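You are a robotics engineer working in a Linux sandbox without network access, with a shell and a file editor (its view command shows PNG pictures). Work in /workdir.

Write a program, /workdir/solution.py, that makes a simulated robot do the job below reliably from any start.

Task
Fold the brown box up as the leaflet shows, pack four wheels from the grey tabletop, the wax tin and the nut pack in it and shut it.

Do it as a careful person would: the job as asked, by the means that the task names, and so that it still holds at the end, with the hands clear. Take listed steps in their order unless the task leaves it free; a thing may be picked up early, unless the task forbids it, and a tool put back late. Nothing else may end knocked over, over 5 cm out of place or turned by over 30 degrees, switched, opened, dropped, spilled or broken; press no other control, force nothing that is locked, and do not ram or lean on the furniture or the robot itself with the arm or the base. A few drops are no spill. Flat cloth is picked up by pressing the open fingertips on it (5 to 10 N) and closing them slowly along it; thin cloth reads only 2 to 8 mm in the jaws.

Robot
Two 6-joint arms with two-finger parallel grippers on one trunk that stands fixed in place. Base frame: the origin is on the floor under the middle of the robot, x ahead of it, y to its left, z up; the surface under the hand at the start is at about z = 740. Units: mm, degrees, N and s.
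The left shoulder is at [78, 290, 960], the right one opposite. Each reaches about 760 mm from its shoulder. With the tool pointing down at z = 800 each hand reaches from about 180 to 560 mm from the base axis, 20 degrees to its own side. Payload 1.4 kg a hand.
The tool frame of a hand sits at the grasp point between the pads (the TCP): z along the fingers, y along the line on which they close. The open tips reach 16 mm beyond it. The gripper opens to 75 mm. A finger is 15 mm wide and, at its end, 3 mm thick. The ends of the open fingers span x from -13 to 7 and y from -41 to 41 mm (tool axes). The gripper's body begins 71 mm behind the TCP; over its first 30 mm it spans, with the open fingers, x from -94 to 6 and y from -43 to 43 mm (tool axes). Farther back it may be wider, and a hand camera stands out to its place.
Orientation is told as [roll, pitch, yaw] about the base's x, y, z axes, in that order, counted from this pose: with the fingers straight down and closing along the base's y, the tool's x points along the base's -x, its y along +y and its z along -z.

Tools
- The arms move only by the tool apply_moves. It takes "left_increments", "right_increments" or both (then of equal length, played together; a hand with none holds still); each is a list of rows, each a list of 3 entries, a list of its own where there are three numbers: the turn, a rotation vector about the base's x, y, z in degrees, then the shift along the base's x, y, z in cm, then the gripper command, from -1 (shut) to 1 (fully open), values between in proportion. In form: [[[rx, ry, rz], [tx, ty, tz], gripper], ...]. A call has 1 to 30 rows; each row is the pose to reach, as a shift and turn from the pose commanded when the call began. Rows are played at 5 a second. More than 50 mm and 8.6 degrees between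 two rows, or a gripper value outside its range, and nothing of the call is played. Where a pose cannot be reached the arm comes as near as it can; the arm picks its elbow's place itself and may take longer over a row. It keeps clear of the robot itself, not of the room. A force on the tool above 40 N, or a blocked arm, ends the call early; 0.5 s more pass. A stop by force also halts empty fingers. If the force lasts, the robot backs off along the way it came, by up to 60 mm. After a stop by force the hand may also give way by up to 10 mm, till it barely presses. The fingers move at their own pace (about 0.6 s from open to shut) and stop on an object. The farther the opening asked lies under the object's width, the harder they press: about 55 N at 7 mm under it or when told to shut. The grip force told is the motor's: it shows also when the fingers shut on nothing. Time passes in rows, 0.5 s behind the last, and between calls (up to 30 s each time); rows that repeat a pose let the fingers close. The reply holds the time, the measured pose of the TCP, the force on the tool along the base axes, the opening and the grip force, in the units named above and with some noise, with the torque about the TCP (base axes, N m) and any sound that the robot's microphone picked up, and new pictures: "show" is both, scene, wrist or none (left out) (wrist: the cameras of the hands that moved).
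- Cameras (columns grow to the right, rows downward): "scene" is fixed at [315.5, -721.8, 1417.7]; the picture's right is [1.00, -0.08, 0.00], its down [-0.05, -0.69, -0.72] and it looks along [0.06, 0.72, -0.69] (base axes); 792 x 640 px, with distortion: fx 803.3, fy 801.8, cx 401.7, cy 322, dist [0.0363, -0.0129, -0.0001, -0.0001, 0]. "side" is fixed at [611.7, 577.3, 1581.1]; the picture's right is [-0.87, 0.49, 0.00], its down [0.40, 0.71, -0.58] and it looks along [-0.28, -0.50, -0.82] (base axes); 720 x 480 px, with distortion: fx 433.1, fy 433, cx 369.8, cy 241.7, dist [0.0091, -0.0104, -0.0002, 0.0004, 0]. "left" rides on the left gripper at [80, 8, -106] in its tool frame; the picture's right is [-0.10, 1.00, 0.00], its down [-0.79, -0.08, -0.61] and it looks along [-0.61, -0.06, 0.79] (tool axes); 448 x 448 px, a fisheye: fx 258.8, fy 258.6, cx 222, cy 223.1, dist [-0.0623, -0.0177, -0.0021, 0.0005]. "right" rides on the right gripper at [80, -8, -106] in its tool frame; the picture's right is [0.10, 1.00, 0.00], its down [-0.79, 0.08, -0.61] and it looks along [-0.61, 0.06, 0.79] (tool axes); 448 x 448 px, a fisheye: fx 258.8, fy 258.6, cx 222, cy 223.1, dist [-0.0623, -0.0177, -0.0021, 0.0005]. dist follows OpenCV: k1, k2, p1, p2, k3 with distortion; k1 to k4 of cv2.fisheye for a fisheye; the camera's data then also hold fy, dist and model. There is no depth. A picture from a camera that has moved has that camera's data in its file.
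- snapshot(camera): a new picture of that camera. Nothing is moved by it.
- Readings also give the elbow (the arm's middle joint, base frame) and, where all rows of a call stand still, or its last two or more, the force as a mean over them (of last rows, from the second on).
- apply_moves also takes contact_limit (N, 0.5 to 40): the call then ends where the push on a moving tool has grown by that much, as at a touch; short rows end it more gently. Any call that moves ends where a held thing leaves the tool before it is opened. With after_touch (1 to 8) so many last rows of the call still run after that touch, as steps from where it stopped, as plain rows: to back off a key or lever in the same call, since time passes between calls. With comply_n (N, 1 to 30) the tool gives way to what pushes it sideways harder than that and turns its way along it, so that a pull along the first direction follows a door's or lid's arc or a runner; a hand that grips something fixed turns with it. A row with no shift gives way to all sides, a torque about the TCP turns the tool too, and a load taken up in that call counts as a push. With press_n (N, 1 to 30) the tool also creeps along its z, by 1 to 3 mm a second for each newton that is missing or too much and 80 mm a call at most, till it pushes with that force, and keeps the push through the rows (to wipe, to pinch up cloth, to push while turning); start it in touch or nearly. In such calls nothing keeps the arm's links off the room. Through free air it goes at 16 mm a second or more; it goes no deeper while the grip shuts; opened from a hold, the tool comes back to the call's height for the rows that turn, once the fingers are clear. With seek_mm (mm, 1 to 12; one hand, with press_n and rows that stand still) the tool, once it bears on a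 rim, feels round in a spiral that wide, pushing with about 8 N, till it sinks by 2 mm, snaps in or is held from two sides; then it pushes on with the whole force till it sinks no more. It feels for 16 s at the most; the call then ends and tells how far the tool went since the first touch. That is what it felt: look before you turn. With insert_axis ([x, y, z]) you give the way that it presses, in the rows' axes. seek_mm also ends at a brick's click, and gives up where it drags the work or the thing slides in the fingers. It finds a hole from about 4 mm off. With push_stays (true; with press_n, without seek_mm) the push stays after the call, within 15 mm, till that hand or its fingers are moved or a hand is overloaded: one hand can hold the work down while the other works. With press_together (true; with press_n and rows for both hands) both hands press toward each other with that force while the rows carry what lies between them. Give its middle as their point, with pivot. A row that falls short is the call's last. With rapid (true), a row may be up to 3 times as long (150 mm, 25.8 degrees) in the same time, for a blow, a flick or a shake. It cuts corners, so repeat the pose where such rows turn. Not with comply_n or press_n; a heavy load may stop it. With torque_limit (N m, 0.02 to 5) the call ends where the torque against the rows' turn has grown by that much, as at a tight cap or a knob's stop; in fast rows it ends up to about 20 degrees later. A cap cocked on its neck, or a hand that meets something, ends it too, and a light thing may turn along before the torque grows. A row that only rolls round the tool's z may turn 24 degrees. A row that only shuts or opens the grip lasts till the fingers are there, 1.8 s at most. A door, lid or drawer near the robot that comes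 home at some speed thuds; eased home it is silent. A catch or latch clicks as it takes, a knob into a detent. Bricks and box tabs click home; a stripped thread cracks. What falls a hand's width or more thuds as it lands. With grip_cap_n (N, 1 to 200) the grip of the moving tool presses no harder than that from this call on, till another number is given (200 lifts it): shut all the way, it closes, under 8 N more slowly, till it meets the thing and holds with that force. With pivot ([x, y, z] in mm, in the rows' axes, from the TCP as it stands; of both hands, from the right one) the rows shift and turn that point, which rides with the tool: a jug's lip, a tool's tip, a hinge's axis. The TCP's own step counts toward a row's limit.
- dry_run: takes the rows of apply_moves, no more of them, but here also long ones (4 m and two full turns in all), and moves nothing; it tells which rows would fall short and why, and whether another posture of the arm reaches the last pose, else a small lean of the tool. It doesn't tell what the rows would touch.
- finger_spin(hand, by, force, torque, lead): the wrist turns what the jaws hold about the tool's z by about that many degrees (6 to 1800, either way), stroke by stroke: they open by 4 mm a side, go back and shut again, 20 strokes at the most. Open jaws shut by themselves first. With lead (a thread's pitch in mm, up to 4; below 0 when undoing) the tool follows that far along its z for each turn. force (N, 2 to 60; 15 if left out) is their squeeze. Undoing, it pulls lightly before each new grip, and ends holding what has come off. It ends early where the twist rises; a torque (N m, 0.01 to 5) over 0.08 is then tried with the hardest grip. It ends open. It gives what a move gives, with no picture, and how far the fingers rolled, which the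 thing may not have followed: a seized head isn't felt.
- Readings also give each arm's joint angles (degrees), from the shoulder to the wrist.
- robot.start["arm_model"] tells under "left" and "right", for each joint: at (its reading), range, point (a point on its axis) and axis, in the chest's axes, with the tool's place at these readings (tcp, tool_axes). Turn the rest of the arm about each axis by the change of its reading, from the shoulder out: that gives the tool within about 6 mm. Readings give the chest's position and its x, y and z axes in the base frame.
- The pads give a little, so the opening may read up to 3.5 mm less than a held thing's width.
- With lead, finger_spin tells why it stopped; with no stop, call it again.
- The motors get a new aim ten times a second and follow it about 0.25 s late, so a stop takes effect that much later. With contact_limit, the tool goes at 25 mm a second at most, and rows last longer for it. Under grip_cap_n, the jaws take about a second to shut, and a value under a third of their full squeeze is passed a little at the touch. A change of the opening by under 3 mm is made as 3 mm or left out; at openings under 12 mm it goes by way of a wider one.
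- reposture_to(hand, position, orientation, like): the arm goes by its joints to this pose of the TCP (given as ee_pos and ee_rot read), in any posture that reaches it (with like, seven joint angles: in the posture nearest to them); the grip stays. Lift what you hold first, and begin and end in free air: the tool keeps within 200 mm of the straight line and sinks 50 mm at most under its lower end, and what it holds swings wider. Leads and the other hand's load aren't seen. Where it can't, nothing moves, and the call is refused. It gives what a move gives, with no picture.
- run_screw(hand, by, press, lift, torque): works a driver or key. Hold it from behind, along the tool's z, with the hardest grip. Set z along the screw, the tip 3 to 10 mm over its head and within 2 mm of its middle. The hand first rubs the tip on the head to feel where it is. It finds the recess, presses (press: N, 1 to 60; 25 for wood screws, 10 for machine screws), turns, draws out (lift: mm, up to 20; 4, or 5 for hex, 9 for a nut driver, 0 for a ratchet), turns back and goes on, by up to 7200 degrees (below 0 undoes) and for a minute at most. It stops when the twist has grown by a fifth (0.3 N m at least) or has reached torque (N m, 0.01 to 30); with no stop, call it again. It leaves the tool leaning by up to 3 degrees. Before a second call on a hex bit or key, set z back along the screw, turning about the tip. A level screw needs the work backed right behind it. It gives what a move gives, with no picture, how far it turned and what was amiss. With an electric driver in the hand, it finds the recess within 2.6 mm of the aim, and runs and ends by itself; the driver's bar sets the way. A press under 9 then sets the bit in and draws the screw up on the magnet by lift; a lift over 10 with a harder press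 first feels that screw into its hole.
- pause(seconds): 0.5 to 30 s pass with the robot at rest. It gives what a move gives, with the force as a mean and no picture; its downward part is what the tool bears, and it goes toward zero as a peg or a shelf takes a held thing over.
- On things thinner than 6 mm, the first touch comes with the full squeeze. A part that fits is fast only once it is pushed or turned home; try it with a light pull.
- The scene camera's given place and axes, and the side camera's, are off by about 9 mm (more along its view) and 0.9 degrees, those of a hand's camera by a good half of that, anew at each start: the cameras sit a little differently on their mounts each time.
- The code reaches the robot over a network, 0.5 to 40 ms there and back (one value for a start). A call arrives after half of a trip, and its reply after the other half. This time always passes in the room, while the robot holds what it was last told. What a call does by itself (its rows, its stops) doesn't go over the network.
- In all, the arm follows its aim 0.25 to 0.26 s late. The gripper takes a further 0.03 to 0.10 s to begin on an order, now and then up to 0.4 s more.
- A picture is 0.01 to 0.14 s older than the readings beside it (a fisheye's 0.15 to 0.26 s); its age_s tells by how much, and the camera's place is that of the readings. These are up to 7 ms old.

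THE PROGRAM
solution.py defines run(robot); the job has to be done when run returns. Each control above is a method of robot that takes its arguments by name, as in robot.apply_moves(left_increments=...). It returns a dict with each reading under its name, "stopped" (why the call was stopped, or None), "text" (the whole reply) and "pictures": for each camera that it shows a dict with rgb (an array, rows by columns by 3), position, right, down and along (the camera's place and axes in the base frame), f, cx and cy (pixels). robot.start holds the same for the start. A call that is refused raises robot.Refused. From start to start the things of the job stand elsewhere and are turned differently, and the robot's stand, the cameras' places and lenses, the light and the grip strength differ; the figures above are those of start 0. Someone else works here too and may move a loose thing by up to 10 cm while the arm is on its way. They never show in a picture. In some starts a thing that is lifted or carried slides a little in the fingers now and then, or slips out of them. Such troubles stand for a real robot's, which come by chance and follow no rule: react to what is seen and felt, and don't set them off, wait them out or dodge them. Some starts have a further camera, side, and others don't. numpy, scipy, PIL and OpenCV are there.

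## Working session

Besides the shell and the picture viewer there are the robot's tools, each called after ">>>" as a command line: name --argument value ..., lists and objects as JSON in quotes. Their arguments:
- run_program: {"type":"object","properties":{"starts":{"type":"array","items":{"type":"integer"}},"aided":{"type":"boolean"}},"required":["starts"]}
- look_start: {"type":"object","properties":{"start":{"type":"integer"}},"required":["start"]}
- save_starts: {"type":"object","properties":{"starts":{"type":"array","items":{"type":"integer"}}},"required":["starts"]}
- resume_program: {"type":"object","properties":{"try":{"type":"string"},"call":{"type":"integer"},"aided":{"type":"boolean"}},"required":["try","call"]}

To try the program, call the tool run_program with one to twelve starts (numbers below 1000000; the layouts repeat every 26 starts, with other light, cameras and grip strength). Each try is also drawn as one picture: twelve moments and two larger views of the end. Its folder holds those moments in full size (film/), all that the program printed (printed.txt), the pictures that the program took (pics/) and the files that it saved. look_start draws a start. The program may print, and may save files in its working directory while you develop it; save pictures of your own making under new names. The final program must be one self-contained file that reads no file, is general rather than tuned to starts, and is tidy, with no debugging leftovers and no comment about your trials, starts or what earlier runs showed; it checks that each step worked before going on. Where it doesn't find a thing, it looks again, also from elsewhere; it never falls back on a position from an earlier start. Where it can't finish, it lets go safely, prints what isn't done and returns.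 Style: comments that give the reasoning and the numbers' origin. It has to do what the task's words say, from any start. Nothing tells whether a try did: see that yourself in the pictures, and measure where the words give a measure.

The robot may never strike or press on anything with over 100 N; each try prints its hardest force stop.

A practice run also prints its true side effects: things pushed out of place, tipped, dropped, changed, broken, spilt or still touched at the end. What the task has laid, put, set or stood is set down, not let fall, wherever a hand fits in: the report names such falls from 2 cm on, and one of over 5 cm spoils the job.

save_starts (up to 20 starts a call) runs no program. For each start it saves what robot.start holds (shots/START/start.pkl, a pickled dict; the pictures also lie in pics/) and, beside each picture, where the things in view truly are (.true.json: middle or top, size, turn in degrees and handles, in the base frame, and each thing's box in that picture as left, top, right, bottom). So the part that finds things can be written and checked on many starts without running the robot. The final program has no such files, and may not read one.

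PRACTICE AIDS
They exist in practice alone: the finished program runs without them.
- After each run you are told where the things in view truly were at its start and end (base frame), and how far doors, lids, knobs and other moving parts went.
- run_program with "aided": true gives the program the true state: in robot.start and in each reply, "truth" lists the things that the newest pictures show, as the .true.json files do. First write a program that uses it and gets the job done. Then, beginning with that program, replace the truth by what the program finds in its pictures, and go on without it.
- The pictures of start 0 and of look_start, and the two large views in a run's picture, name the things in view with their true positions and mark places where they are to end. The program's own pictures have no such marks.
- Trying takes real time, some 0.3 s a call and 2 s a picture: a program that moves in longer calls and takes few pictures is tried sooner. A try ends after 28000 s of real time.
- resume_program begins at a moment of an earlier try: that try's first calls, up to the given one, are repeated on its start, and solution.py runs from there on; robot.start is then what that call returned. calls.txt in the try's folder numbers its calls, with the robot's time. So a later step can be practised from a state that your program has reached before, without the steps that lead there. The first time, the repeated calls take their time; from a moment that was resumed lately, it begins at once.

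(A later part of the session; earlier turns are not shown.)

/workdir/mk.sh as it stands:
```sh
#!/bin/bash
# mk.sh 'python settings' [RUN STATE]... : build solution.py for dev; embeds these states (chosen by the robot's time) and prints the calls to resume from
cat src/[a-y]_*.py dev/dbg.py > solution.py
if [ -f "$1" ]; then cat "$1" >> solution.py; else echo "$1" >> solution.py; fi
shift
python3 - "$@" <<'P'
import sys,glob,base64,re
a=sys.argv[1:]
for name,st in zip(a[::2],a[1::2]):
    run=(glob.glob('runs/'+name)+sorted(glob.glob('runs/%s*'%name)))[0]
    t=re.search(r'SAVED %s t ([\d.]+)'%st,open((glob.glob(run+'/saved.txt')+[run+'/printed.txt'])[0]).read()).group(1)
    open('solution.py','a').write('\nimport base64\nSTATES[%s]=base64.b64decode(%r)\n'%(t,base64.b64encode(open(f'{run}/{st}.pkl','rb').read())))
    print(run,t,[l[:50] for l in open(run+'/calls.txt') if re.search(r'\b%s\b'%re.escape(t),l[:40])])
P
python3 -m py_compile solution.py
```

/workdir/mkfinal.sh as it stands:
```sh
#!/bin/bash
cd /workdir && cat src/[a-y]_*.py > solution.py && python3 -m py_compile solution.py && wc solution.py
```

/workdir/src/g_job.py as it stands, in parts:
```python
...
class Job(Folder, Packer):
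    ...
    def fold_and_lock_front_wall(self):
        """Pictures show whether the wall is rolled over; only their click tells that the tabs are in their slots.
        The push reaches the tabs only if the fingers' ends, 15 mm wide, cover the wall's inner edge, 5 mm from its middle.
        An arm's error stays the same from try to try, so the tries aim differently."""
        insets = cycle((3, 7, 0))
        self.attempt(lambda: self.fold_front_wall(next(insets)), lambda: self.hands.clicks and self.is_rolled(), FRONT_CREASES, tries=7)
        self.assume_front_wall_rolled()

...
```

>>> resume_program --try "079_start5031" --call 251 --aided true

```text
start 5031: the program ran to its end; ended at 566 s after 14 calls; force stops 0; side effects: tyre box is still touched; tyre box front is still touched; tyre box inner is still touched; picture: runs/085_start5031/film.png
truly, at the start (base frame, mm): brown box middle [401.0, -60.0, 741.0], turned -107.0 degrees; wheel middle [578.0, 245.0, 754.0], turned -51.0 degrees; brown box inside top [403.0, -61.0, 743.0], turned -107.0 degrees; wheel middle [479.0, 235.0, 754.0], turned -101.0 degrees; wheel middle [563.0, 141.0, 754.0], turned -56.0 degrees; wheel middle [463.0, 153.0, 754.0], turned -89.0 degrees; wax tin middle [531.0, -391.0, 753.0], turned -110.0 degrees; nut pack middle [640.0, -337.0, 751.0], turned 19.0 degrees; brown box right side middle [361.0, -190.0, 741.0], turned to 0.0 degrees (shut 90.0, open 0.0); brown box right front ear middle [259.0, -158.0, 741.0], turned to -0.0 degrees (shut 90.0, open 0.0); brown box right back ear middle [462.0, -221.0, 741.0], turned to 0.0 degrees (shut 90.0, open 0.0); brown box front wall middle [300.0, -29.0, 741.0], turned to -0.0 degrees (shut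 90.0, open 0.0); brown box wall top middle [273.0, -20.0, 741.0], turned to -0.0 degrees (shut 90.0, open 0.0); brown box back wall middle [503.0, -92.0, 741.0], turned to -0.0 degrees (shut 90.0, open 0.0); brown box inner wall middle [247.0, -12.0, 741.0], turned to -0.0 degrees (shut 90.0, open 0.0); brown box right lid wing middle [565.0, -243.0, 741.0], turned to 0.0 degrees (shut 90.0, open 0.0)
truly, at the end (base frame, mm): brown box middle [424.0, -93.0, 742.0], turned -140.0 degrees; wheel middle [380.0, 230.0, 754.0], turned -83.0 degrees; brown box inside top [425.0, -95.0, 744.0], turned -140.0 degrees; wheel middle [380.0, 385.0, 754.0], turned -44.0 degrees; wheel middle [479.0, 235.0, 754.0], turned -101.0 degrees; wax tin middle [416.0, -419.0, 753.0], turned -117.0 degrees; nut pack middle [352.0, -497.0, 751.0], turned 58.0 degrees; brown box front wall middle [371.0, -30.0, 766.0], turned to 89.5 degrees (shut 90.0, open 0.0); brown box inner wall middle [376.0, -35.0, 767.0], turned to 92.7 degrees (shut 90.0, open 0.0); brown box wall top middle [373.0, -33.0, 791.0], turned to 87.8 degrees (shut 90.0, open 0.0); brown box left front ear middle [437.0, 20.0, 766.0], turned to 89.6 degrees (shut 90.0, open 0.0); brown box right side middle [338.0, -165.0, 767.0], turned to 89.1 degrees (shut 90.0, open 0.0); brown box left side middle [510.0, -21.0, 767.0], turned to 89.1 degrees (shut 90.0, open 0.0); brown box back wall middle [492.0, -175.0, 743.0], turned to -0.9 degrees (shut 90.0, open 0.0); brown box right back ear middle [405.0, -247.0, 768.0], turned to -2.6 degrees (shut 90.0, open 0.0); brown box left back ear middle [578.0, -102.0, 768.0], turned to -0.9 degrees (shut 90.0, open 0.0)
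truly, parts that move: brown box right side turns from 90 (shut) to 0 (open) degrees: 0 at the start, 0 to 89.1 on the way, 89.1 at the end; brown box right front ear turns from 90 (shut) to 0 (open) degrees: -0 at the start, -0 to -0 on the way, -0 at the end; brown box right back ear turns from 90 (shut) to 0 (open) degrees: 0 at the start, -2.7 to 0 on the way, -2.6 at the end; brown box front wall turns from 90 (shut) to 0 (open) degrees: -0 at the start, -0 to 89.9 on the way, 89.5 at the end; brown box wall top turns from 90 (shut) to 0 (open) degrees: -0 at the start, -0 to 87.8 on the way, 87.8 at the end; brown box back wall turns from 90 (shut) to 0 (open) degrees: -0 at the start, -1.1 to -0 on the way, -0.9 at the end; brown box inner wall turns from 90 (shut) to 0 (open) degrees: -0 at the start, -0 to 109.2 on the way, 92.7 at the end; brown box right lid wing turns from 90 (shut) to 0 (open) degrees: 0 at the start, 0 to 0 on the way, 0 at the end
as it is box=423,-86,742,-52,0 F=90 I=108 T=70 feL=90 sR=88 sL=88 beR=-3 l [-96.4  24.9  18.3] F 1,-0,0 w13.6 r [-74.7 -95.4  53.4] F -2,1,25 w0.0
belief [441.  -92.6 -50.8] box=424,-93,742,-50,0 F=90 I=109 T=69 feL=90 sL=88 sR=88
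touch 10 -90 box=424,-93,742,-50,0 F=90 I=107 T=73 feL=90 sR=88 sL=88 beR=-3 l [-96.9   8.9  12.2] F -1,2,0 w9.7 r [-69.6 -91.9  60.7] F 1,-3,12 w0.0
push box=424,-93,743,-50,1 F=90 I=100 T=80 feL=90 sR=89 sL=89 beR=-3 l [-97.2   8.7  12. ] F -0,3,3 w8.8 r [-66.3 -99.5  54.5] F 1,0,29 w0.0
open box=424,-93,742,-50,0 F=90 I=93 T=86 feL=90 sR=89 sL=89 beR=-3 l [-96.2   9.1  11.3] F 0,-1,2 w13.8 r [-66.  -99.5  53.6] F 1,-0,28 w0.0 heard: click, click
shut box=424,-93,742,-50,1 F=90 I=93 T=88 feL=90 sR=89 sL=89 beR=-3 l [-96.6   8.8  11.5] F 1,1,1 w9.4 r [-66.1 -99.4  53.4] F 1,0,28 w0.0
```

```bash
cd /workdir; sed -i 's/insets = cycle((3, 7, 0))/insets = cycle((4, 7, 1))/' src/g_job.py; diff -r dev/src_078 src; ./mk.sh 'pass'; timeout 100 python3 dev/fake.py 3 2>&1 | tail -8 | cut -c1-200; ./mkfinal.sh; cp -r src dev/src_086; cp solution.py dev/solution_086_final.py
```

```text
diff -r dev/src_078/a_geom.py src/a_geom.py
13a14
> from itertools import cycle
diff -r dev/src_078/f_fold.py src/f_fold.py
20a21
> SPRUNG_LID = (52, 45, 72)           # what the back wall, the lid and its flap keep of having been shut
400,403c401,405
<     def lock_front_wall(self):
<         """The right hand presses on the wall's top while the left jaws hold the tabs over their slots. They click
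<         in at about 22 N once the jaws let the inner wall slide; if not, the jaws squeeze them into line again.
<         It takes both hands' push, each well under the 40 N stop, to seat them so deep that the wall can be a handle."""
---
>     def lock_front_wall(self, inset):
>         """The right hand presses on the wall's top, so far inward of its middle, while the left jaws hold the tabs over
>         their slots. They click in at about 22 N once the jaws let the inner wall slide; if not, the jaws squeeze them
>         into line again. It takes both hands' push, each well under the 40 N stop, to seat them so deep that the wall
>         can be a handle."""
405c407
<         top = self.at((WALL_MIDDLE, -90, WALL_TOP), tool_axes(0, (0, -10)), 0, TIP - 3 * X, -27 * Z)
---
>         top = self.at((WALL_MIDDLE + inset, -90, WALL_TOP), tool_axes(0, (0, -10)), 0, TIP, -27 * Z)
423c425
<     def fold_front_wall(self):
---
>     def fold_front_wall(self, inset):
434c436
<         self.lock_front_wall()
---
>         self.lock_front_wall(inset)
534,535c536,541
<         self.follow("right", [on_lid(90, 74, 5)], most=9, hold=None)
<         self.go("right", on_lid(90, 80, 7))
---
>         # It takes up to 12 N to slide the flap's edge down the fingers. Were they to leave a flap that has stuck
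>         # on them, 11 degrees or 14 mm short, it would land on the wall and be bent open by the last push.
>         self.follow("right", [on_lid(90, 74, 5), on_lid(90, 80, 7)], most=15, hold=None)
>         if self.miss("right") @ unit(on_lid(90, 80, 1).push) > 14:
>             self.assume_lid(*SPRUNG_LID)
>             raise Unfinished("the lid's flap has not slid in behind the front wall")
542c548
<         self.assume_lid(52, 45, 72)     # till a look shows it shut, the hands keep clear of a lid that has sprung open
---
>         self.assume_lid(*SPRUNG_LID)    # till a look shows it shut, the hands keep clear of a lid that has sprung open
diff -r dev/src_078/g_job.py src/g_job.py
14,15c14,18
<         """Pictures show whether the wall is rolled over; only their click tells that the tabs are in their slots."""
<         self.attempt(self.fold_front_wall, lambda: self.hands.clicks and self.is_rolled(), FRONT_CREASES, tries=7)
---
>         """Pictures show whether the wall is rolled over; only their click tells that the tabs are in their slots.
>         The push reaches the tabs only if the fingers' ends, 15 mm wide, cover the wall's inner edge, 5 mm from its middle.
>         An arm's error stays the same from try to try, so the tries aim differently."""
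>         insets = cycle((4, 7, 1))
>         self.attempt(lambda: self.fold_front_wall(next(insets)), lambda: self.hands.clicks and self.is_rolled(), FRONT_CREASES, tries=7)
24,25c27,28
<         An arm's error stays the same from try to try, so each try aims differently."""
<         overhangs = iter((8, 12, 4, 14))
---
>         Here too each try aims differently."""
>         overhangs = iter((7, 10, 4, 13))
Traceback (most recent call last):
  File "/workdir/dev/fake.py", line 68, in <module>
    for start in eval(args[0]):
                 ~~~~^^^^^^^^^
TypeError: 'int' object is not iterable
  2018  13991 109807 solution.py
```

```bash
cd /workdir; ./mk.sh 'pass'; timeout 120 python3 dev/fake.py '[3]' 2>&1 | tail -8 | cut -c1-200; ./mkfinal.sh; cmp solution.py dev/solution_086_final.py
```

```text
    shut_lid:1950 ['left'] {'joint': 3}
    shut_lid:1933 ['left'] {'joint': 3}
    shut_lid:1933 ['left'] {'table': 8, 'things': 8}
    shut_lid:1941 ['left'] {'things': 7}
    shut_lid:1948 ['left'] {'table': 0}
    shut_lid:1950 ['left'] {'joint': 3}
FAILED shut the lid it did not work in 4 tries
 t=1366 calls=584
  2018  13991 109807 solution.py
```

>>> run_program --starts '[6007,6009,6011,6014,6016,6019,6021,6023,6026,6028,6029,6030]' --aided false

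```text
start 6007: the program ran to its end; ended at 1466 s after 666 calls; force stops 0; side effects: none; picture: runs/086_start6007/film.png
truly, at the start (base frame, mm): brown box middle [322.0, -38.0, 741.0], turned -81.0 degrees; wheel middle [465.0, 195.0, 754.0], turned -56.0 degrees; brown box inside top [324.0, -38.0, 743.0], turned -81.0 degrees; wheel middle [386.0, 333.0, 754.0], turned -80.0 degrees; wheel middle [477.0, 322.0, 754.0], turned -33.0 degrees; wheel middle [313.0, 191.0, 754.0], turned -80.0 degrees; wax tin middle [403.0, -371.0, 753.0], turned -153.0 degrees; nut pack middle [600.0, -276.0, 751.0], turned -4.0 degrees; brown box right side middle [343.0, -173.0, 741.0], turned to 0.0 degrees (shut 90.0, open 0.0); brown box right back ear middle [448.0, -157.0, 741.0], turned to 0.0 degrees (shut 90.0, open 0.0); brown box right front ear middle [237.0, -189.0, 741.0], turned to -0.0 degrees (shut 90.0, open 0.0); brown box back wall middle [427.0, -22.0, 741.0], turned to -0.0 degrees (shut 90.0, open 0.0); brown box front wall middle [217.0, -55.0, 741.0], turned to -0.0 degrees (shut 90.0, open 0.0); brown box right lid wing middle [550.0, -131.0, 741.0], turned to 0.0 degrees (shut 90.0, open 0.0); brown box wall top middle [190.0, -59.0, 741.0], turned to -0.0 degrees (shut 90.0, open 0.0); brown box inner wall middle [163.0, -63.0, 741.0], turned to -0.0 degrees (shut 90.0, open 0.0)
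truly, at the end (base frame, mm): brown box middle [418.0, -23.0, 741.0], turned 154.0 degrees; brown box inside top [417.0, -25.0, 743.0], turned 154.0 degrees; brown box right side middle [318.0, 27.0, 766.0], turned to 89.7 degrees (shut 90.0, open 0.0); brown box right lid wing middle [321.0, 20.0, 769.0], turned to 90.6 degrees (shut 90.0, open 0.0); brown box wall top middle [453.0, 47.0, 791.0], turned to 85.5 degrees (shut 90.0, open 0.0); brown box front wall middle [455.0, 50.0, 766.0], turned to 89.4 degrees (shut 90.0, open 0.0); brown box inner wall middle [451.0, 44.0, 767.0], turned to 93.7 degrees (shut 90.0, open 0.0); brown box lid flap middle [449.0, 40.0, 766.0], turned to 85.6 degrees (shut 90.0, open 0.0); brown box lid middle [415.0, -29.0, 788.0], turned to 94.2 degrees (shut 90.0, open 0.0); brown box back wall middle [381.0, -97.0, 766.0], turned to 87.6 degrees (shut 90.0, open 0.0); brown box left side middle [518.0, -73.0, 766.0], turned to 89.7 degrees (shut 90.0, open 0.0); leaflet middle [683.0, 343.0, 873.0], turned -80.0 degrees
truly, parts that move: brown box right side turns from 90 (shut) to 0 (open) degrees: 0 at the start, 0 to 141 on the way, 89.7 at the end; brown box right back ear turns from 90 (shut) to 0 (open) degrees: 0 at the start, -12.7 to 160.3 on the way, 89.8 at the end; brown box right front ear turns from 90 (shut) to 0 (open) degrees: -0 at the start, -10.5 to 156.9 on the way, 89.6 at the end; brown box back wall turns from 90 (shut) to 0 (open) degrees: -0 at the start, -2.1 to 89.2 on the way, 87.6 at the end; brown box front wall turns from 90 (shut) to 0 (open) degrees: -0 at the start, -0 to 91.3 on the way, 89.4 at the end; brown box right lid wing turns from 90 (shut) to 0 (open) degrees: 0 at the start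, 0 to 155 on the way, 90.6 at the end; brown box wall top turns from 90 (shut) to 0 (open) degrees: -0 at the start, -0 to 94.1 on the way, 85.5 at the end; brown box inner wall turns from 90 (shut) to 0 (open) degrees: -0 at the start, -0 to 110.8 on the way, 93.7 at the end
trying again, since the wheel is not between the jaws
trying again, since a move was stopped: stopped in row 4 (left hand): the held thing left the tool; the commanded pose is now the measured one
trying again, since a move was stopped: stopped in row 4 (right hand): the held thing left the tool; the commanded pose is now the measured one
Done: the box is folded, packed and shut.

start 6009: the program ran to its end; ended at 1356 s after 606 calls; force stops 0; side effects: none; picture: runs/086_start6009/film.png
truly, at the start (base frame, mm): brown box middle [352.0, -44.0, 741.0], turned -104.0 degrees; wheel middle [429.0, 179.0, 754.0], turned -75.0 degrees; brown box inside top [354.0, -44.0, 743.0], turned -104.0 degrees; wheel middle [318.0, 186.0, 754.0], turned -103.0 degrees; wheel middle [257.0, 307.0, 754.0], turned -54.0 degrees; wheel middle [392.0, 328.0, 754.0], turned -75.0 degrees; wax tin middle [230.0, -290.0, 753.0], turned -179.0 degrees; nut pack middle [401.0, -328.0, 751.0], turned 100.0 degrees; brown box left front ear middle [280.0, 114.0, 741.0], turned to -0.0 degrees (shut 90.0, open 0.0); brown box left side middle [384.0, 88.0, 741.0], turned to 0.0 degrees (shut 90.0, open 0.0); brown box front wall middle [249.0, -19.0, 741.0], turned to -0.0 degrees (shut 90.0, open 0.0); brown box wall top middle [222.0, -12.0, 741.0], turned to -0.0 degrees (shut 90.0, open 0.0); brown box inner wall middle [195.0, -6.0, 741.0], turned to -0.0 degrees (shut 90.0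, open 0.0); brown box right front ear middle [216.0, -151.0, 741.0], turned to -0.0 degrees (shut 90.0, open 0.0); brown box right side middle [320.0, -176.0, 741.0], turned to 0.0 degrees (shut 90.0, open 0.0); brown box left back ear middle [487.0, 63.0, 741.0], turned to 0.0 degrees (shut 90.0, open 0.0)
truly, at the end (base frame, mm): brown box middle [425.0, -33.0, 741.0], turned 154.0 degrees; brown box inside top [424.0, -34.0, 743.0], turned 154.0 degrees; brown box right front ear middle [386.0, 74.0, 766.0], turned to 89.6 degrees (shut 90.0, open 0.0); brown box right side middle [325.0, 17.0, 766.0], turned to 89.6 degrees (shut 90.0, open 0.0); brown box right lid wing middle [328.0, 11.0, 771.0], turned to 90.7 degrees (shut 90.0, open 0.0); brown box wall top middle [460.0, 38.0, 791.0], turned to 83.8 degrees (shut 90.0, open 0.0); brown box front wall middle [461.0, 41.0, 766.0], turned to 89.4 degrees (shut 90.0, open 0.0); brown box inner wall middle [458.0, 34.0, 767.0], turned to 95.3 degrees (shut 90.0, open 0.0); brown box lid flap middle [456.0, 30.0, 768.0], turned to 86.7 degrees (shut 90.0, open 0.0); brown box lid middle [422.0, -39.0, 789.0], turned to 93.0 degrees (shut 90.0, open 0.0); brown box back wall middle [388.0, -107.0, 766.0], turned to 87.7 degrees (shut 90.0, open 0.0); brown box left back ear middle [466.0, -140.0, 766.0], turned to 91.3 degrees (shut 90.0, open 0.0); leaflet middle [641.0, 362.0, 873.0], turned -74.0 degrees; brown box left lid wing middle [519.0, -84.0, 771.0], turned to 89.7 degrees (shut 90.0, open 0.0); brown box left side middle [525.0, -82.0, 766.0], turned to 89.6 degrees (shut 90.0, open 0.0)
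truly, parts that move: brown box left front ear turns from 90 (shut) to 0 (open) degrees: -0 at the start, -5.9 to 157.2 on the way, 89.6 at the end; brown box left side turns from 90 (shut) to 0 (open) degrees: 0 at the start, 0 to 138.4 on the way, 89.6 at the end; brown box front wall turns from 90 (shut) to 0 (open) degrees: -0 at the start, -0 to 91.4 on the way, 89.4 at the end; brown box wall top turns from 90 (shut) to 0 (open) degrees: -0 at the start, -0 to 93 on the way, 83.8 at the end; brown box inner wall turns from 90 (shut) to 0 (open) degrees: -0 at the start, -0 to 110.5 on the way, 95.3 at the end; brown box right front ear turns from 90 (shut) to 0 (open) degrees: -0 at the start, -10.1 to 157.4 on the way, 89.6 at the end; brown box right side turns from 90 (shut) to 0 (open) degrees: 0 at the start, 0 to 140.8 on the way, 89.6 at the end; brown box left back ear turns from 90 (shut) to 0 (open) degrees: 0 at the start, -6 to 160.4 on the way, 91.3 at the end
Done: the box is folded, packed and shut.

start 6011: the program ran to its end; ended at 1321 s after 598 calls; force stops 0; side effects: none; picture: runs/086_start6011/film.png
truly, at the start (base frame, mm): brown box middle [439.0, 23.0, 741.0], turned -98.0 degrees; wheel middle [470.0, 291.0, 754.0], turned -54.0 degrees; brown box inside top [440.0, 23.0, 743.0], turned -98.0 degrees; wheel middle [518.0, 416.0, 754.0], turned -27.0 degrees; wheel middle [345.0, 385.0, 754.0], turned -78.0 degrees; wheel middle [353.0, 274.0, 754.0], turned -63.0 degrees; wax tin middle [409.0, -253.0, 753.0], turned 144.0 degrees; nut pack middle [629.0, -227.0, 751.0], turned -140.0 degrees; brown box left front ear middle [351.0, 172.0, 741.0], turned to -0.0 degrees (shut 90.0, open 0.0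); brown box left side middle [457.0, 158.0, 741.0], turned to 0.0 degrees (shut 90.0, open 0.0); brown box inner wall middle [279.0, 45.0, 741.0], turned to -0.0 degrees (shut 90.0, open 0.0); brown box wall top middle [306.0, 41.0, 741.0], turned to -0.0 degrees (shut 90.0, open 0.0); brown box front wall middle [333.0, 37.0, 741.0], turned to -0.0 degrees (shut 90.0, open 0.0); brown box right front ear middle [314.0, -97.0, 741.0], turned to -0.0 degrees (shut 90.0, open 0.0); brown box right side middle [420.0, -112.0, 741.0], turned to 0.0 degrees (shut 90.0, open 0.0); brown box left back ear middle [562.0, 143.0, 741.0], turned to 0.0 degrees (shut 90.0, open 0.0)
truly, at the end (base frame, mm): brown box middle [422.0, -35.0, 741.0], turned 153.0 degrees; brown box inside top [422.0, -36.0, 743.0], turned 153.0 degrees; brown box right front ear middle [384.0, 72.0, 766.0], turned to 89.6 degrees (shut 90.0, open 0.0); brown box right side middle [323.0, 16.0, 766.0], turned to 89.7 degrees (shut 90.0, open 0.0); brown box right lid wing middle [325.0, 10.0, 771.0], turned to 90.0 degrees (shut 90.0, open 0.0); brown box wall top middle [458.0, 35.0, 791.0], turned to 87.7 degrees (shut 90.0, open 0.0); brown box front wall middle [459.0, 38.0, 766.0], turned to 89.4 degrees (shut 90.0, open 0.0); brown box lid flap middle [454.0, 28.0, 769.0], turned to 87.2 degrees (shut 90.0, open 0.0); brown box inner wall middle [456.0, 32.0, 767.0], turned to 91.4 degrees (shut 90.0, open 0.0); brown box lid middle [419.0, -41.0, 790.0], turned to 92.5 degrees (shut 90.0, open 0.0); brown box back wall middle [385.0, -109.0, 766.0], turned to 87.8 degrees (shut 90.0, open 0.0); brown box left lid wing middle [516.0, -87.0, 771.0], turned to 89.7 degrees (shut 90.0, open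 0.0); brown box left side middle [522.0, -85.0, 766.0], turned to 89.6 degrees (shut 90.0, open 0.0)
truly, parts that move: brown box left front ear turns from 90 (shut) to 0 (open) degrees: -0 at the start, -3.8 to 156.9 on the way, 89.6 at the end; brown box left side turns from 90 (shut) to 0 (open) degrees: 0 at the start, 0 to 137.1 on the way, 89.6 at the end; brown box inner wall turns from 90 (shut) to 0 (open) degrees: -0 at the start, -0 to 105 on the way, 91.4 at the end; brown box wall top turns from 90 (shut) to 0 (open) degrees: -0 at the start, -0 to 94.5 on the way, 87.7 at the end; brown box front wall turns from 90 (shut) to 0 (open) degrees: -0 at the start, -0 to 91.4 on the way, 89.4 at the end; brown box right front ear turns from 90 (shut) to 0 (open) degrees: -0 at the start, -11.1 to 157.7 on the way, 89.6 at the end; brown box right side turns from 90 (shut) to 0 (open) degrees: 0 at the start, 0 to 141.3 on the way, 89.7 at the end; brown box left back ear turns from 90 (shut) to 0 (open) degrees: 0 at the start, -3.9 to 161.1 on the way, 92.5 at the end
Done: the box is folded, packed and shut.

start 6014: the program ran to its end; ended at 1316 s after 578 calls; force stops 0; side effects: none; picture: runs/086_start6014/film.png
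truly, at the start (base frame, mm): brown box middle [381.0, 33.0, 741.0], turned -114.0 degrees; wheel middle [518.0, 223.0, 754.0], turned -62.0 degrees; brown box inside top [383.0, 33.0, 743.0], turned -114.0 degrees; wheel middle [291.0, 335.0, 754.0], turned -34.0 degrees; wheel middle [410.0, 240.0, 754.0], turned -90.0 degrees; wheel middle [474.0, 331.0, 754.0], turned -21.0 degrees; wax tin middle [410.0, -370.0, 753.0], turned -66.0 degrees; nut pack middle [346.0, -250.0, 751.0], turned -172.0 degrees; brown box right front ear middle [227.0, -47.0, 741.0], turned to -0.0 degrees (shut 90.0, open 0.0); brown box right side middle [325.0, -91.0, 741.0], turned to 0.0 degrees (shut 90.0, open 0.0); brown box front wall middle [284.0, 77.0, 741.0], turned to -0.0 degrees (shut 90.0, open 0.0); brown box wall top middle [259.0, 88.0, 741.0], turned to -0.0 degrees (shut 90.0, open 0.0); brown box right back ear middle [422.0, -134.0, 741.0], turned to 0.0 degrees (shut 90.0, open 0.0); brown box inner wall middle [234.0, 99.0, 741.0], turned to -0.0 degrees (shut 90.0, open 0.0); brown box back wall middle [478.0, -10.0, 741.0], turned to -0.0 degrees (shut 90.0, open 0.0); brown box right lid wing middle [522.0, -168.0, 741.0], turned to 0.0 degrees (shut 90.0, open 0.0)
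truly, at the end (base frame, mm): brown box middle [435.0, -36.0, 741.0], turned 153.0 degrees; brown box inside top [434.0, -38.0, 743.0], turned 153.0 degrees; brown box right side middle [336.0, 14.0, 766.0], turned to 89.7 degrees (shut 90.0, open 0.0); brown box right lid wing middle [338.0, 8.0, 769.0], turned to 90.5 degrees (shut 90.0, open 0.0); brown box wall top middle [471.0, 34.0, 791.0], turned to 82.8 degrees (shut 90.0, open 0.0); brown box front wall middle [472.0, 37.0, 766.0], turned to 89.5 degrees (shut 90.0, open 0.0); brown box inner wall middle [469.0, 30.0, 767.0], turned to 96.3 degrees (shut 90.0, open 0.0); brown box lid flap middle [467.0, 26.0, 765.0], turned to 85.7 degrees (shut 90.0, open 0.0); brown box lid middle [432.0, -43.0, 788.0], turned to 94.0 degrees (shut 90.0, open 0.0); brown box back wall middle [398.0, -110.0, 766.0], turned to 87.7 degrees (shut 90.0, open 0.0); brown box left lid wing middle [529.0, -89.0, 769.0], turned to 89.7 degrees (shut 90.0, open 0.0); brown box left side middle [535.0, -87.0, 766.0], turned to 89.7 degrees (shut 90.0, open 0.0)
truly, parts that move: brown box right front ear turns from 90 (shut) to 0 (open) degrees: -0 at the start, -11 to 158.9 on the way, 89.6 at the end; brown box right side turns from 90 (shut) to 0 (open) degrees: 0 at the start, 0 to 141.2 on the way, 89.7 at the end; brown box front wall turns from 90 (shut) to 0 (open) degrees: -0 at the start, -0 to 91.4 on the way, 89.5 at the end; brown box wall top turns from 90 (shut) to 0 (open) degrees: -0 at the start, -0 to 91.8 on the way, 82.8 at the end; brown box right back ear turns from 90 (shut) to 0 (open) degrees: 0 at the start, -13.2 to 162.4 on the way, 94.1 at the end; brown box inner wall turns from 90 (shut) to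 0 (open) degrees: -0 at the start, -0 to 110.2 on the way, 96.3 at the end; brown box back wall turns from 90 (shut) to 0 (open) degrees: -0 at the start, -0.8 to 90.2 on the way, 87.7 at the end; brown box right lid wing turns from 90 (shut) to 0 (open) degrees: 0 at the start, 0 to 155 on the way, 90.5 at the end
Done: the box is folded, packed and shut.

start 6016: the program ran to its end; ended at 1332 s after 595 calls; force stops 0; side effects: none; picture: runs/086_start6016/film.png
truly, at the start (base frame, mm): brown box middle [379.0, -74.0, 741.0], turned -103.0 degrees; wheel middle [237.0, 154.0, 754.0], turned -100.0 degrees; brown box inside top [380.0, -74.0, 743.0], turned -103.0 degrees; wheel middle [377.0, 264.0, 754.0], turned -28.0 degrees; wheel middle [276.0, 275.0, 754.0], turned -59.0 degrees; wheel middle [415.0, 145.0, 754.0], turned -56.0 degrees; wax tin middle [539.0, -361.0, 753.0], turned -146.0 degrees; nut pack middle [277.0, -376.0, 751.0], turned 104.0 degrees; brown box left front ear middle [304.0, 83.0, 741.0], turned to -0.0 degrees (shut 90.0, open 0.0); brown box right side middle [348.0, -207.0, 741.0], turned to 0.0 degrees (shut 90.0, open 0.0); brown box left side middle [409.0, 59.0, 741.0], turned to 0.0 degrees (shut 90.0, open 0.0); brown box right back ear middle [451.0, -230.0, 741.0], turned to 0.0 degrees (shut 90.0, open 0.0); brown box right front ear middle [243.0, -182.0, 741.0], turned to -0.0 degrees (shut 90.0, open 0.0); brown box front wall middle [275.0, -50.0, 741.0], turned to -0.0 degrees (shut 90.0, open 0.0); brown box back wall middle [482.0, -98.0, 741.0], turned to -0.0 degrees (shut 90.0, open 0.0); brown box wall top middle [248.0, -44.0, 741.0], turned to -0.0 degrees (shut 90.0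, open 0.0)
truly, at the end (base frame, mm): brown box middle [424.0, -25.0, 741.0], turned 155.0 degrees; brown box inside top [424.0, -27.0, 743.0], turned 155.0 degrees; brown box right side middle [323.0, 23.0, 766.0], turned to 89.7 degrees (shut 90.0, open 0.0); brown box right lid wing middle [326.0, 17.0, 769.0], turned to 90.9 degrees (shut 90.0, open 0.0); brown box wall top middle [458.0, 46.0, 791.0], turned to 84.5 degrees (shut 90.0, open 0.0); brown box front wall middle [459.0, 49.0, 766.0], turned to 89.4 degrees (shut 90.0, open 0.0); brown box inner wall middle [456.0, 42.0, 767.0], turned to 94.6 degrees (shut 90.0, open 0.0); brown box lid flap middle [454.0, 38.0, 766.0], turned to 86.1 degrees (shut 90.0, open 0.0); brown box lid middle [421.0, -31.0, 788.0], turned to 93.7 degrees (shut 90.0, open 0.0); brown box back wall middle [389.0, -100.0, 766.0], turned to 87.8 degrees (shut 90.0, open 0.0); leaflet middle [670.0, 308.0, 873.0], turned -77.0 degrees; brown box left side middle [525.0, -73.0, 766.0], turned to 89.7 degrees (shut 90.0, open 0.0)
truly, parts that move: brown box left front ear turns from 90 (shut) to 0 (open) degrees: -0 at the start, -7.1 to 158.1 on the way, 89.6 at the end; brown box right side turns from 90 (shut) to 0 (open) degrees: 0 at the start, 0 to 140.8 on the way, 89.7 at the end; brown box left side turns from 90 (shut) to 0 (open) degrees: 0 at the start, 0 to 139.4 on the way, 89.7 at the end; brown box right back ear turns from 90 (shut) to 0 (open) degrees: 0 at the start, -12.5 to 162.9 on the way, 94.4 at the end; brown box right front ear turns from 90 (shut) to 0 (open) degrees: -0 at the start, -10.1 to 155.1 on the way, 89.6 at the end; brown box front wall turns from 90 (shut) to 0 (open) degrees: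 -0 at the start, -0 to 91.4 on the way, 89.4 at the end; brown box back wall turns from 90 (shut) to 0 (open) degrees: -0 at the start, -1.5 to 90.6 on the way, 87.8 at the end; brown box wall top turns from 90 (shut) to 0 (open) degrees: -0 at the start, -0 to 94.4 on the way, 84.5 at the end
Done: the box is folded, packed and shut.

start 6019: the program ran to its end; ended at 1372 s after 614 calls; force stops 0; side effects: none; picture: runs/086_start6019/film.png
truly, at the start (base frame, mm): brown box middle [401.0, -60.0, 741.0], turned -107.0 degrees; wheel middle [578.0, 245.0, 754.0], turned -51.0 degrees; brown box inside top [403.0, -61.0, 743.0], turned -107.0 degrees; wheel middle [479.0, 235.0, 754.0], turned -101.0 degrees; wheel middle [563.0, 141.0, 754.0], turned -56.0 degrees; wheel middle [463.0, 153.0, 754.0], turned -89.0 degrees; wax tin middle [531.0, -391.0, 753.0], turned -110.0 degrees; nut pack middle [640.0, -337.0, 751.0], turned 19.0 degrees; brown box right front ear middle [259.0, -158.0, 741.0], turned to -0.0 degrees (shut 90.0, open 0.0); brown box right side middle [361.0, -190.0, 741.0], turned to 0.0 degrees (shut 90.0, open 0.0); brown box front wall middle [300.0, -29.0, 741.0], turned to -0.0 degrees (shut 90.0, open 0.0); brown box wall top middle [273.0, -20.0, 741.0], turned to -0.0 degrees (shut 90.0, open 0.0); brown box inner wall middle [247.0, -12.0, 741.0], turned to -0.0 degrees (shut 90.0, open 0.0); brown box right back ear middle [462.0, -221.0, 741.0], turned to 0.0 degrees (shut 90.0, open 0.0); brown box back wall middle [503.0, -92.0, 741.0], turned to -0.0 degrees (shut 90.0, open 0.0); brown box left front ear middle [339.0, 102.0, 741.0], turned to -0.0 degrees (shut 90.0, open 0.0)
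truly, at the end (base frame, mm): brown box middle [422.0, -19.0, 741.0], turned 153.0 degrees; brown box inside top [421.0, -20.0, 743.0], turned 153.0 degrees; brown box right front ear middle [384.0, 88.0, 766.0], turned to 89.6 degrees (shut 90.0, open 0.0); brown box right side middle [323.0, 31.0, 766.0], turned to 89.7 degrees (shut 90.0, open 0.0); brown box right lid wing middle [325.0, 25.0, 768.0], turned to 90.6 degrees (shut 90.0, open 0.0); brown box wall top middle [458.0, 51.0, 791.0], turned to 90.5 degrees (shut 90.0, open 0.0); brown box front wall middle [459.0, 54.0, 766.0], turned to 89.4 degrees (shut 90.0, open 0.0); brown box inner wall middle [456.0, 48.0, 766.0], turned to 88.7 degrees (shut 90.0, open 0.0); brown box lid flap middle [454.0, 44.0, 764.0], turned to 84.8 degrees (shut 90.0, open 0.0); brown box lid middle [419.0, -25.0, 787.0], turned to 94.9 degrees (shut 90.0, open 0.0); brown box right back ear middle [312.0, -51.0, 766.0], turned to 89.5 degrees (shut 90.0, open 0.0); brown box back wall middle [385.0, -93.0, 766.0], turned to 87.6 degrees (shut 90.0, open 0.0); brown box left lid wing middle [515.0, -71.0, 768.0], turned to 90.4 degrees (shut 90.0, open 0.0); brown box left side middle [522.0, -69.0, 766.0], turned to 89.7 degrees (shut 90.0, open 0.0)
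truly, parts that move: brown box right front ear turns from 90 (shut) to 0 (open) degrees: -0 at the start, -11 to 157.5 on the way, 89.6 at the end; brown box right side turns from 90 (shut) to 0 (open) degrees: 0 at the start, 0 to 141.2 on the way, 89.7 at the end; brown box front wall turns from 90 (shut) to 0 (open) degrees: -0 at the start, -0 to 91.4 on the way, 89.4 at the end; brown box wall top turns from 90 (shut) to 0 (open) degrees: -0 at the start, -0 to 94 on the way, 90.5 at the end; brown box inner wall turns from 90 (shut) to 0 (open) degrees: -0 at the start, -0 to 111 on the way, 88.7 at the end; brown box right back ear turns from 90 (shut) to 0 (open) degrees: 0 at the start, -13.4 to 166.9 on the way, 89.5 at the end; brown box back wall turns from 90 (shut) to 0 (open) degrees: -0 at the start, -1.6 to 87.9 on the way, 87.6 at the end; brown box left front ear turns from 90 (shut) to 0 (open) degrees: -0 at the start, -5.8 to 157 on the way, 89.6 at the end
trying again, since the wax tin is not between the jaws
Done: the box is folded, packed and shut.

start 6021: the program ran to its end; ended at 1373 s after 609 calls; force stops 0; side effects: none; picture: runs/086_start6021/film.png
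truly, at the start (base frame, mm): brown box middle [314.0, -47.0, 741.0], turned -78.0 degrees; wheel middle [493.0, 292.0, 754.0], turned -46.0 degrees; brown box inside top [316.0, -46.0, 743.0], turned -78.0 degrees; wheel middle [389.0, 301.0, 754.0], turned -71.0 degrees; wheel middle [317.0, 184.0, 754.0], turned -72.0 degrees; wheel middle [465.0, 195.0, 754.0], turned -56.0 degrees; wax tin middle [373.0, -273.0, 753.0], turned 117.0 degrees; nut pack middle [593.0, -317.0, 751.0], turned -70.0 degrees; brown box right side middle [343.0, -180.0, 741.0], turned to 0.0 degrees (shut 90.0, open 0.0); brown box right front ear middle [238.0, -203.0, 741.0], turned to -0.0 degrees (shut 90.0, open 0.0); brown box front wall middle [210.0, -70.0, 741.0], turned to -0.0 degrees (shut 90.0, open 0.0); brown box wall top middle [183.0, -75.0, 741.0], turned to -0.0 degrees (shut 90.0, open 0.0); brown box right back ear middle [447.0, -157.0, 741.0], turned to 0.0 degrees (shut 90.0, open 0.0); brown box back wall middle [418.0, -24.0, 741.0], turned to -0.0 degrees (shut 90.0, open 0.0); brown box inner wall middle [157.0, -81.0, 741.0], turned to -0.0 degrees (shut 90.0, open 0.0); brown box left side middle [285.0, 86.0, 741.0], turned to 0.0 degrees (shut 90.0, open 0.0)
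truly, at the end (base frame, mm): brown box middle [424.0, -32.0, 741.0], turned 154.0 degrees; brown box inside top [423.0, -33.0, 743.0], turned 154.0 degrees; brown box right front ear middle [385.0, 75.0, 766.0], turned to 89.6 degrees (shut 90.0, open 0.0); brown box right side middle [324.0, 18.0, 766.0], turned to 89.7 degrees (shut 90.0, open 0.0); brown box right lid wing middle [326.0, 12.0, 770.0], turned to 90.9 degrees (shut 90.0, open 0.0); brown box wall top middle [459.0, 39.0, 791.0], turned to 83.9 degrees (shut 90.0, open 0.0); brown box front wall middle [460.0, 42.0, 766.0], turned to 89.4 degrees (shut 90.0, open 0.0); brown box inner wall middle [457.0, 35.0, 767.0], turned to 95.2 degrees (shut 90.0, open 0.0); brown box lid flap middle [455.0, 31.0, 768.0], turned to 86.6 degrees (shut 90.0, open 0.0); brown box lid middle [421.0, -38.0, 789.0], turned to 93.2 degrees (shut 90.0, open 0.0); brown box right back ear middle [314.0, -64.0, 766.0], turned to 92.3 degrees (shut 90.0, open 0.0); brown box back wall middle [387.0, -106.0, 766.0], turned to 87.8 degrees (shut 90.0, open 0.0); brown box left lid wing middle [518.0, -83.0, 770.0], turned to 89.6 degrees (shut 90.0, open 0.0); leaflet middle [679.0, 340.0, 873.0], turned -81.0 degrees; brown box left side middle [524.0, -81.0, 766.0], turned to 89.6 degrees (shut 90.0, open 0.0)
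truly, parts that move: brown box right side turns from 90 (shut) to 0 (open) degrees: 0 at the start, 0 to 141.9 on the way, 89.7 at the end; brown box right front ear turns from 90 (shut) to 0 (open) degrees: -0 at the start, -12.4 to 156.7 on the way, 89.6 at the end; brown box front wall turns from 90 (shut) to 0 (open) degrees: -0 at the start, -0 to 91.4 on the way, 89.4 at the end; brown box wall top turns from 90 (shut) to 0 (open) degrees: -0 at the start, -0 to 93 on the way, 83.9 at the end; brown box right back ear turns from 90 (shut) to 0 (open) degrees: 0 at the start, -14.3 to 165.3 on the way, 92.3 at the end; brown box back wall turns from 90 (shut) to 0 (open) degrees: -0 at the start, -1.5 to 90.6 on the way, 87.8 at the end; brown box inner wall turns from 90 (shut) to 0 (open) degrees: -0 at the start, -0 to 111.6 on the way, 95.2 at the end; brown box left side turns from 90 (shut) to 0 (open) degrees: 0 at the start, 0 to 138.9 on the way, 89.6 at the end
Done: the box is folded, packed and shut.

start 6023: the program ran to its end; ended at 1354 s after 619 calls; force stops 1, the hardest at 40 N; side effects: none; picture: runs/086_start6023/film.png
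truly, at the start (base frame, mm): brown box middle [313.0, -52.0, 741.0], turned -94.0 degrees; wheel middle [466.0, 158.0, 754.0], turned -65.0 degrees; brown box inside top [314.0, -52.0, 743.0], turned -94.0 degrees; wheel middle [347.0, 165.0, 754.0], turned -89.0 degrees; wheel middle [471.0, 325.0, 754.0], turned -57.0 degrees; wheel middle [368.0, 261.0, 754.0], turned -99.0 degrees; wax tin middle [321.0, -308.0, 753.0], turned 71.0 degrees; nut pack middle [429.0, -270.0, 751.0], turned 140.0 degrees; brown box left side middle [321.0, 84.0, 741.0], turned to 0.0 degrees (shut 90.0, open 0.0); brown box right side middle [304.0, -188.0, 741.0], turned to 0.0 degrees (shut 90.0, open 0.0); brown box left back ear middle [427.0, 77.0, 741.0], turned to 0.0 degrees (shut 90.0, open 0.0); brown box back wall middle [419.0, -59.0, 741.0], turned to -0.0 degrees (shut 90.0, open 0.0); brown box front wall middle [207.0, -46.0, 741.0], turned to -0.0 degrees (shut 90.0, open 0.0); brown box right back ear middle [410.0, -195.0, 741.0], turned to 0.0 degrees (shut 90.0, open 0.0); brown box right front ear middle [197.0, -181.0, 741.0], turned to -0.0 degrees (shut 90.0, open 0.0); brown box left front ear middle [214.0, 90.0, 741.0], turned to -0.0 degrees (shut 90.0, open 0.0)
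truly, at the end (base frame, mm): brown box middle [426.0, -28.0, 741.0], turned 159.0 degrees; brown box inside top [425.0, -30.0, 743.0], turned 159.0 degrees; brown box right side middle [322.0, 12.0, 766.0], turned to 89.7 degrees (shut 90.0, open 0.0); brown box right lid wing middle [325.0, 6.0, 768.0], turned to 91.1 degrees (shut 90.0, open 0.0); brown box wall top middle [454.0, 45.0, 791.0], turned to 85.3 degrees (shut 90.0, open 0.0); brown box front wall middle [455.0, 48.0, 766.0], turned to 89.4 degrees (shut 90.0, open 0.0); brown box inner wall middle [453.0, 42.0, 767.0], turned to 93.8 degrees (shut 90.0, open 0.0); brown box lid flap middle [451.0, 37.0, 764.0], turned to 85.0 degrees (shut 90.0, open 0.0); brown box lid middle [424.0, -35.0, 787.0], turned to 94.8 degrees (shut 90.0, open 0.0); brown box right back ear middle [320.0, -71.0, 766.0], turned to 89.9 degrees (shut 90.0, open 0.0); brown box back wall middle [397.0, -105.0, 766.0], turned to 87.6 degrees (shut 90.0, open 0.0); leaflet middle [648.0, 350.0, 873.0], turned -92.0 degrees; brown box left lid wing middle [524.0, -71.0, 768.0], turned to 89.6 degrees (shut 90.0, open 0.0); brown box left side middle [530.0, -68.0, 766.0], turned to 89.7 degrees (shut 90.0, open 0.0)
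truly, parts that move: brown box left side turns from 90 (shut) to 0 (open) degrees: 0 at the start, 0 to 139.1 on the way, 89.7 at the end; brown box right side turns from 90 (shut) to 0 (open) degrees: 0 at the start, 0 to 140.9 on the way, 89.7 at the end; brown box left back ear turns from 90 (shut) to 0 (open) degrees: 0 at the start, -6.8 to 160.7 on the way, 90 at the end; brown box back wall turns from 90 (shut) to 0 (open) degrees: -0 at the start, -0.3 to 90.5 on the way, 87.6 at the end; brown box front wall turns from 90 (shut) to 0 (open) degrees: -0 at the start, -0 to 91.5 on the way, 89.4 at the end; brown box right back ear turns from 90 (shut) to 0 (open) degrees: 0 at the start, -12.3 to 163 on the way, 89.9 at the end; brown box right front ear turns from 90 (shut) to 0 (open) degrees: -0 at the start, -10.2 to 158.1 on the way, 89.6 at the end; brown box left front ear turns from 90 (shut) to 0 (open) degrees: -0 at the start, -6.8 to 156.7 on the way, 89.6 at the end
Done: the box is folded, packed and shut.

start 6026: the program ran to its end; ended at 1347 s after 608 calls; force stops 0; side effects: none; picture: runs/086_start6026/film.png
truly, at the start (base frame, mm): brown box middle [399.0, -23.0, 741.0], turned -107.0 degrees; wheel middle [542.0, 283.0, 754.0], turned -27.0 degrees; brown box inside top [401.0, -23.0, 743.0], turned -107.0 degrees; wheel middle [550.0, 170.0, 754.0], turned -78.0 degrees; wheel middle [374.0, 299.0, 754.0], turned -40.0 degrees; wheel middle [442.0, 192.0, 754.0], turned -123.0 degrees; wax tin middle [620.0, -297.0, 753.0], turned -27.0 degrees; nut pack middle [481.0, -293.0, 751.0], turned 40.0 degrees; brown box right front ear middle [257.0, -122.0, 741.0], turned to -0.0 degrees (shut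 90.0, open 0.0); brown box right side middle [360.0, -153.0, 741.0], turned to 0.0 degrees (shut 90.0, open 0.0); brown box front wall middle [297.0, 8.0, 741.0], turned to -0.0 degrees (shut 90.0, open 0.0); brown box wall top middle [271.0, 16.0, 741.0], turned to -0.0 degrees (shut 90.0, open 0.0); brown box inner wall middle [244.0, 24.0, 741.0], turned to -0.0 degrees (shut 90.0, open 0.0); brown box right back ear middle [461.0, -183.0, 741.0], turned to 0.0 degrees (shut 90.0, open 0.0); brown box back wall middle [501.0, -53.0, 741.0], turned to -0.0 degrees (shut 90.0, open 0.0); brown box left front ear middle [336.0, 139.0, 741.0], turned to -0.0 degrees (shut 90.0, open 0.0)
truly, at the end (base frame, mm): brown box middle [430.0, -14.0, 741.0], turned 156.0 degrees; brown box inside top [430.0, -16.0, 743.0], turned 156.0 degrees; brown box right side middle [329.0, 32.0, 766.0], turned to 89.7 degrees (shut 90.0, open 0.0); brown box right lid wing middle [331.0, 25.0, 768.0], turned to 90.9 degrees (shut 90.0, open 0.0); brown box wall top middle [463.0, 57.0, 791.0], turned to 85.0 degrees (shut 90.0, open 0.0); brown box front wall middle [464.0, 60.0, 766.0], turned to 89.4 degrees (shut 90.0, open 0.0); brown box inner wall middle [461.0, 54.0, 767.0], turned to 94.1 degrees (shut 90.0, open 0.0); brown box lid flap middle [459.0, 50.0, 764.0], turned to 84.9 degrees (shut 90.0, open 0.0); brown box lid middle [427.0, -21.0, 787.0], turned to 94.8 degrees (shut 90.0, open 0.0); brown box back wall middle [396.0, -90.0, 766.0], turned to 87.6 degrees (shut 90.0, open 0.0); brown box left lid wing middle [526.0, -63.0, 768.0], turned to 89.3 degrees (shut 90.0, open 0.0); brown box left side middle [532.0, -61.0, 766.0], turned to 89.7 degrees (shut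 90.0, open 0.0)
truly, parts that move: brown box right front ear turns from 90 (shut) to 0 (open) degrees: -0 at the start, -8.8 to 156.4 on the way, 89.6 at the end; brown box right side turns from 90 (shut) to 0 (open) degrees: 0 at the start, 0 to 140.2 on the way, 89.7 at the end; brown box front wall turns from 90 (shut) to 0 (open) degrees: -0 at the start, -0 to 91.4 on the way, 89.4 at the end; brown box wall top turns from 90 (shut) to 0 (open) degrees: -0 at the start, -0 to 94.1 on the way, 85 at the end; brown box inner wall turns from 90 (shut) to 0 (open) degrees: -0 at the start, -0 to 110.7 on the way, 94.1 at the end; brown box right back ear turns from 90 (shut) to 0 (open) degrees: 0 at the start, -10.8 to 160.3 on the way, 92.6 at the end; brown box back wall turns from 90 (shut) to 0 (open) degrees: -0 at the start, -0.6 to 87.6 on the way, 87.6 at the end; brown box left front ear turns from 90 (shut) to 0 (open) degrees: -0 at the start, -6.8 to 156.6 on the way, 89.6 at the end
Done: the box is folded, packed and shut.

start 6028: the program ran to its end; ended at 1416 s after 638 calls; force stops 0; side effects: none; picture: runs/086_start6028/film.png
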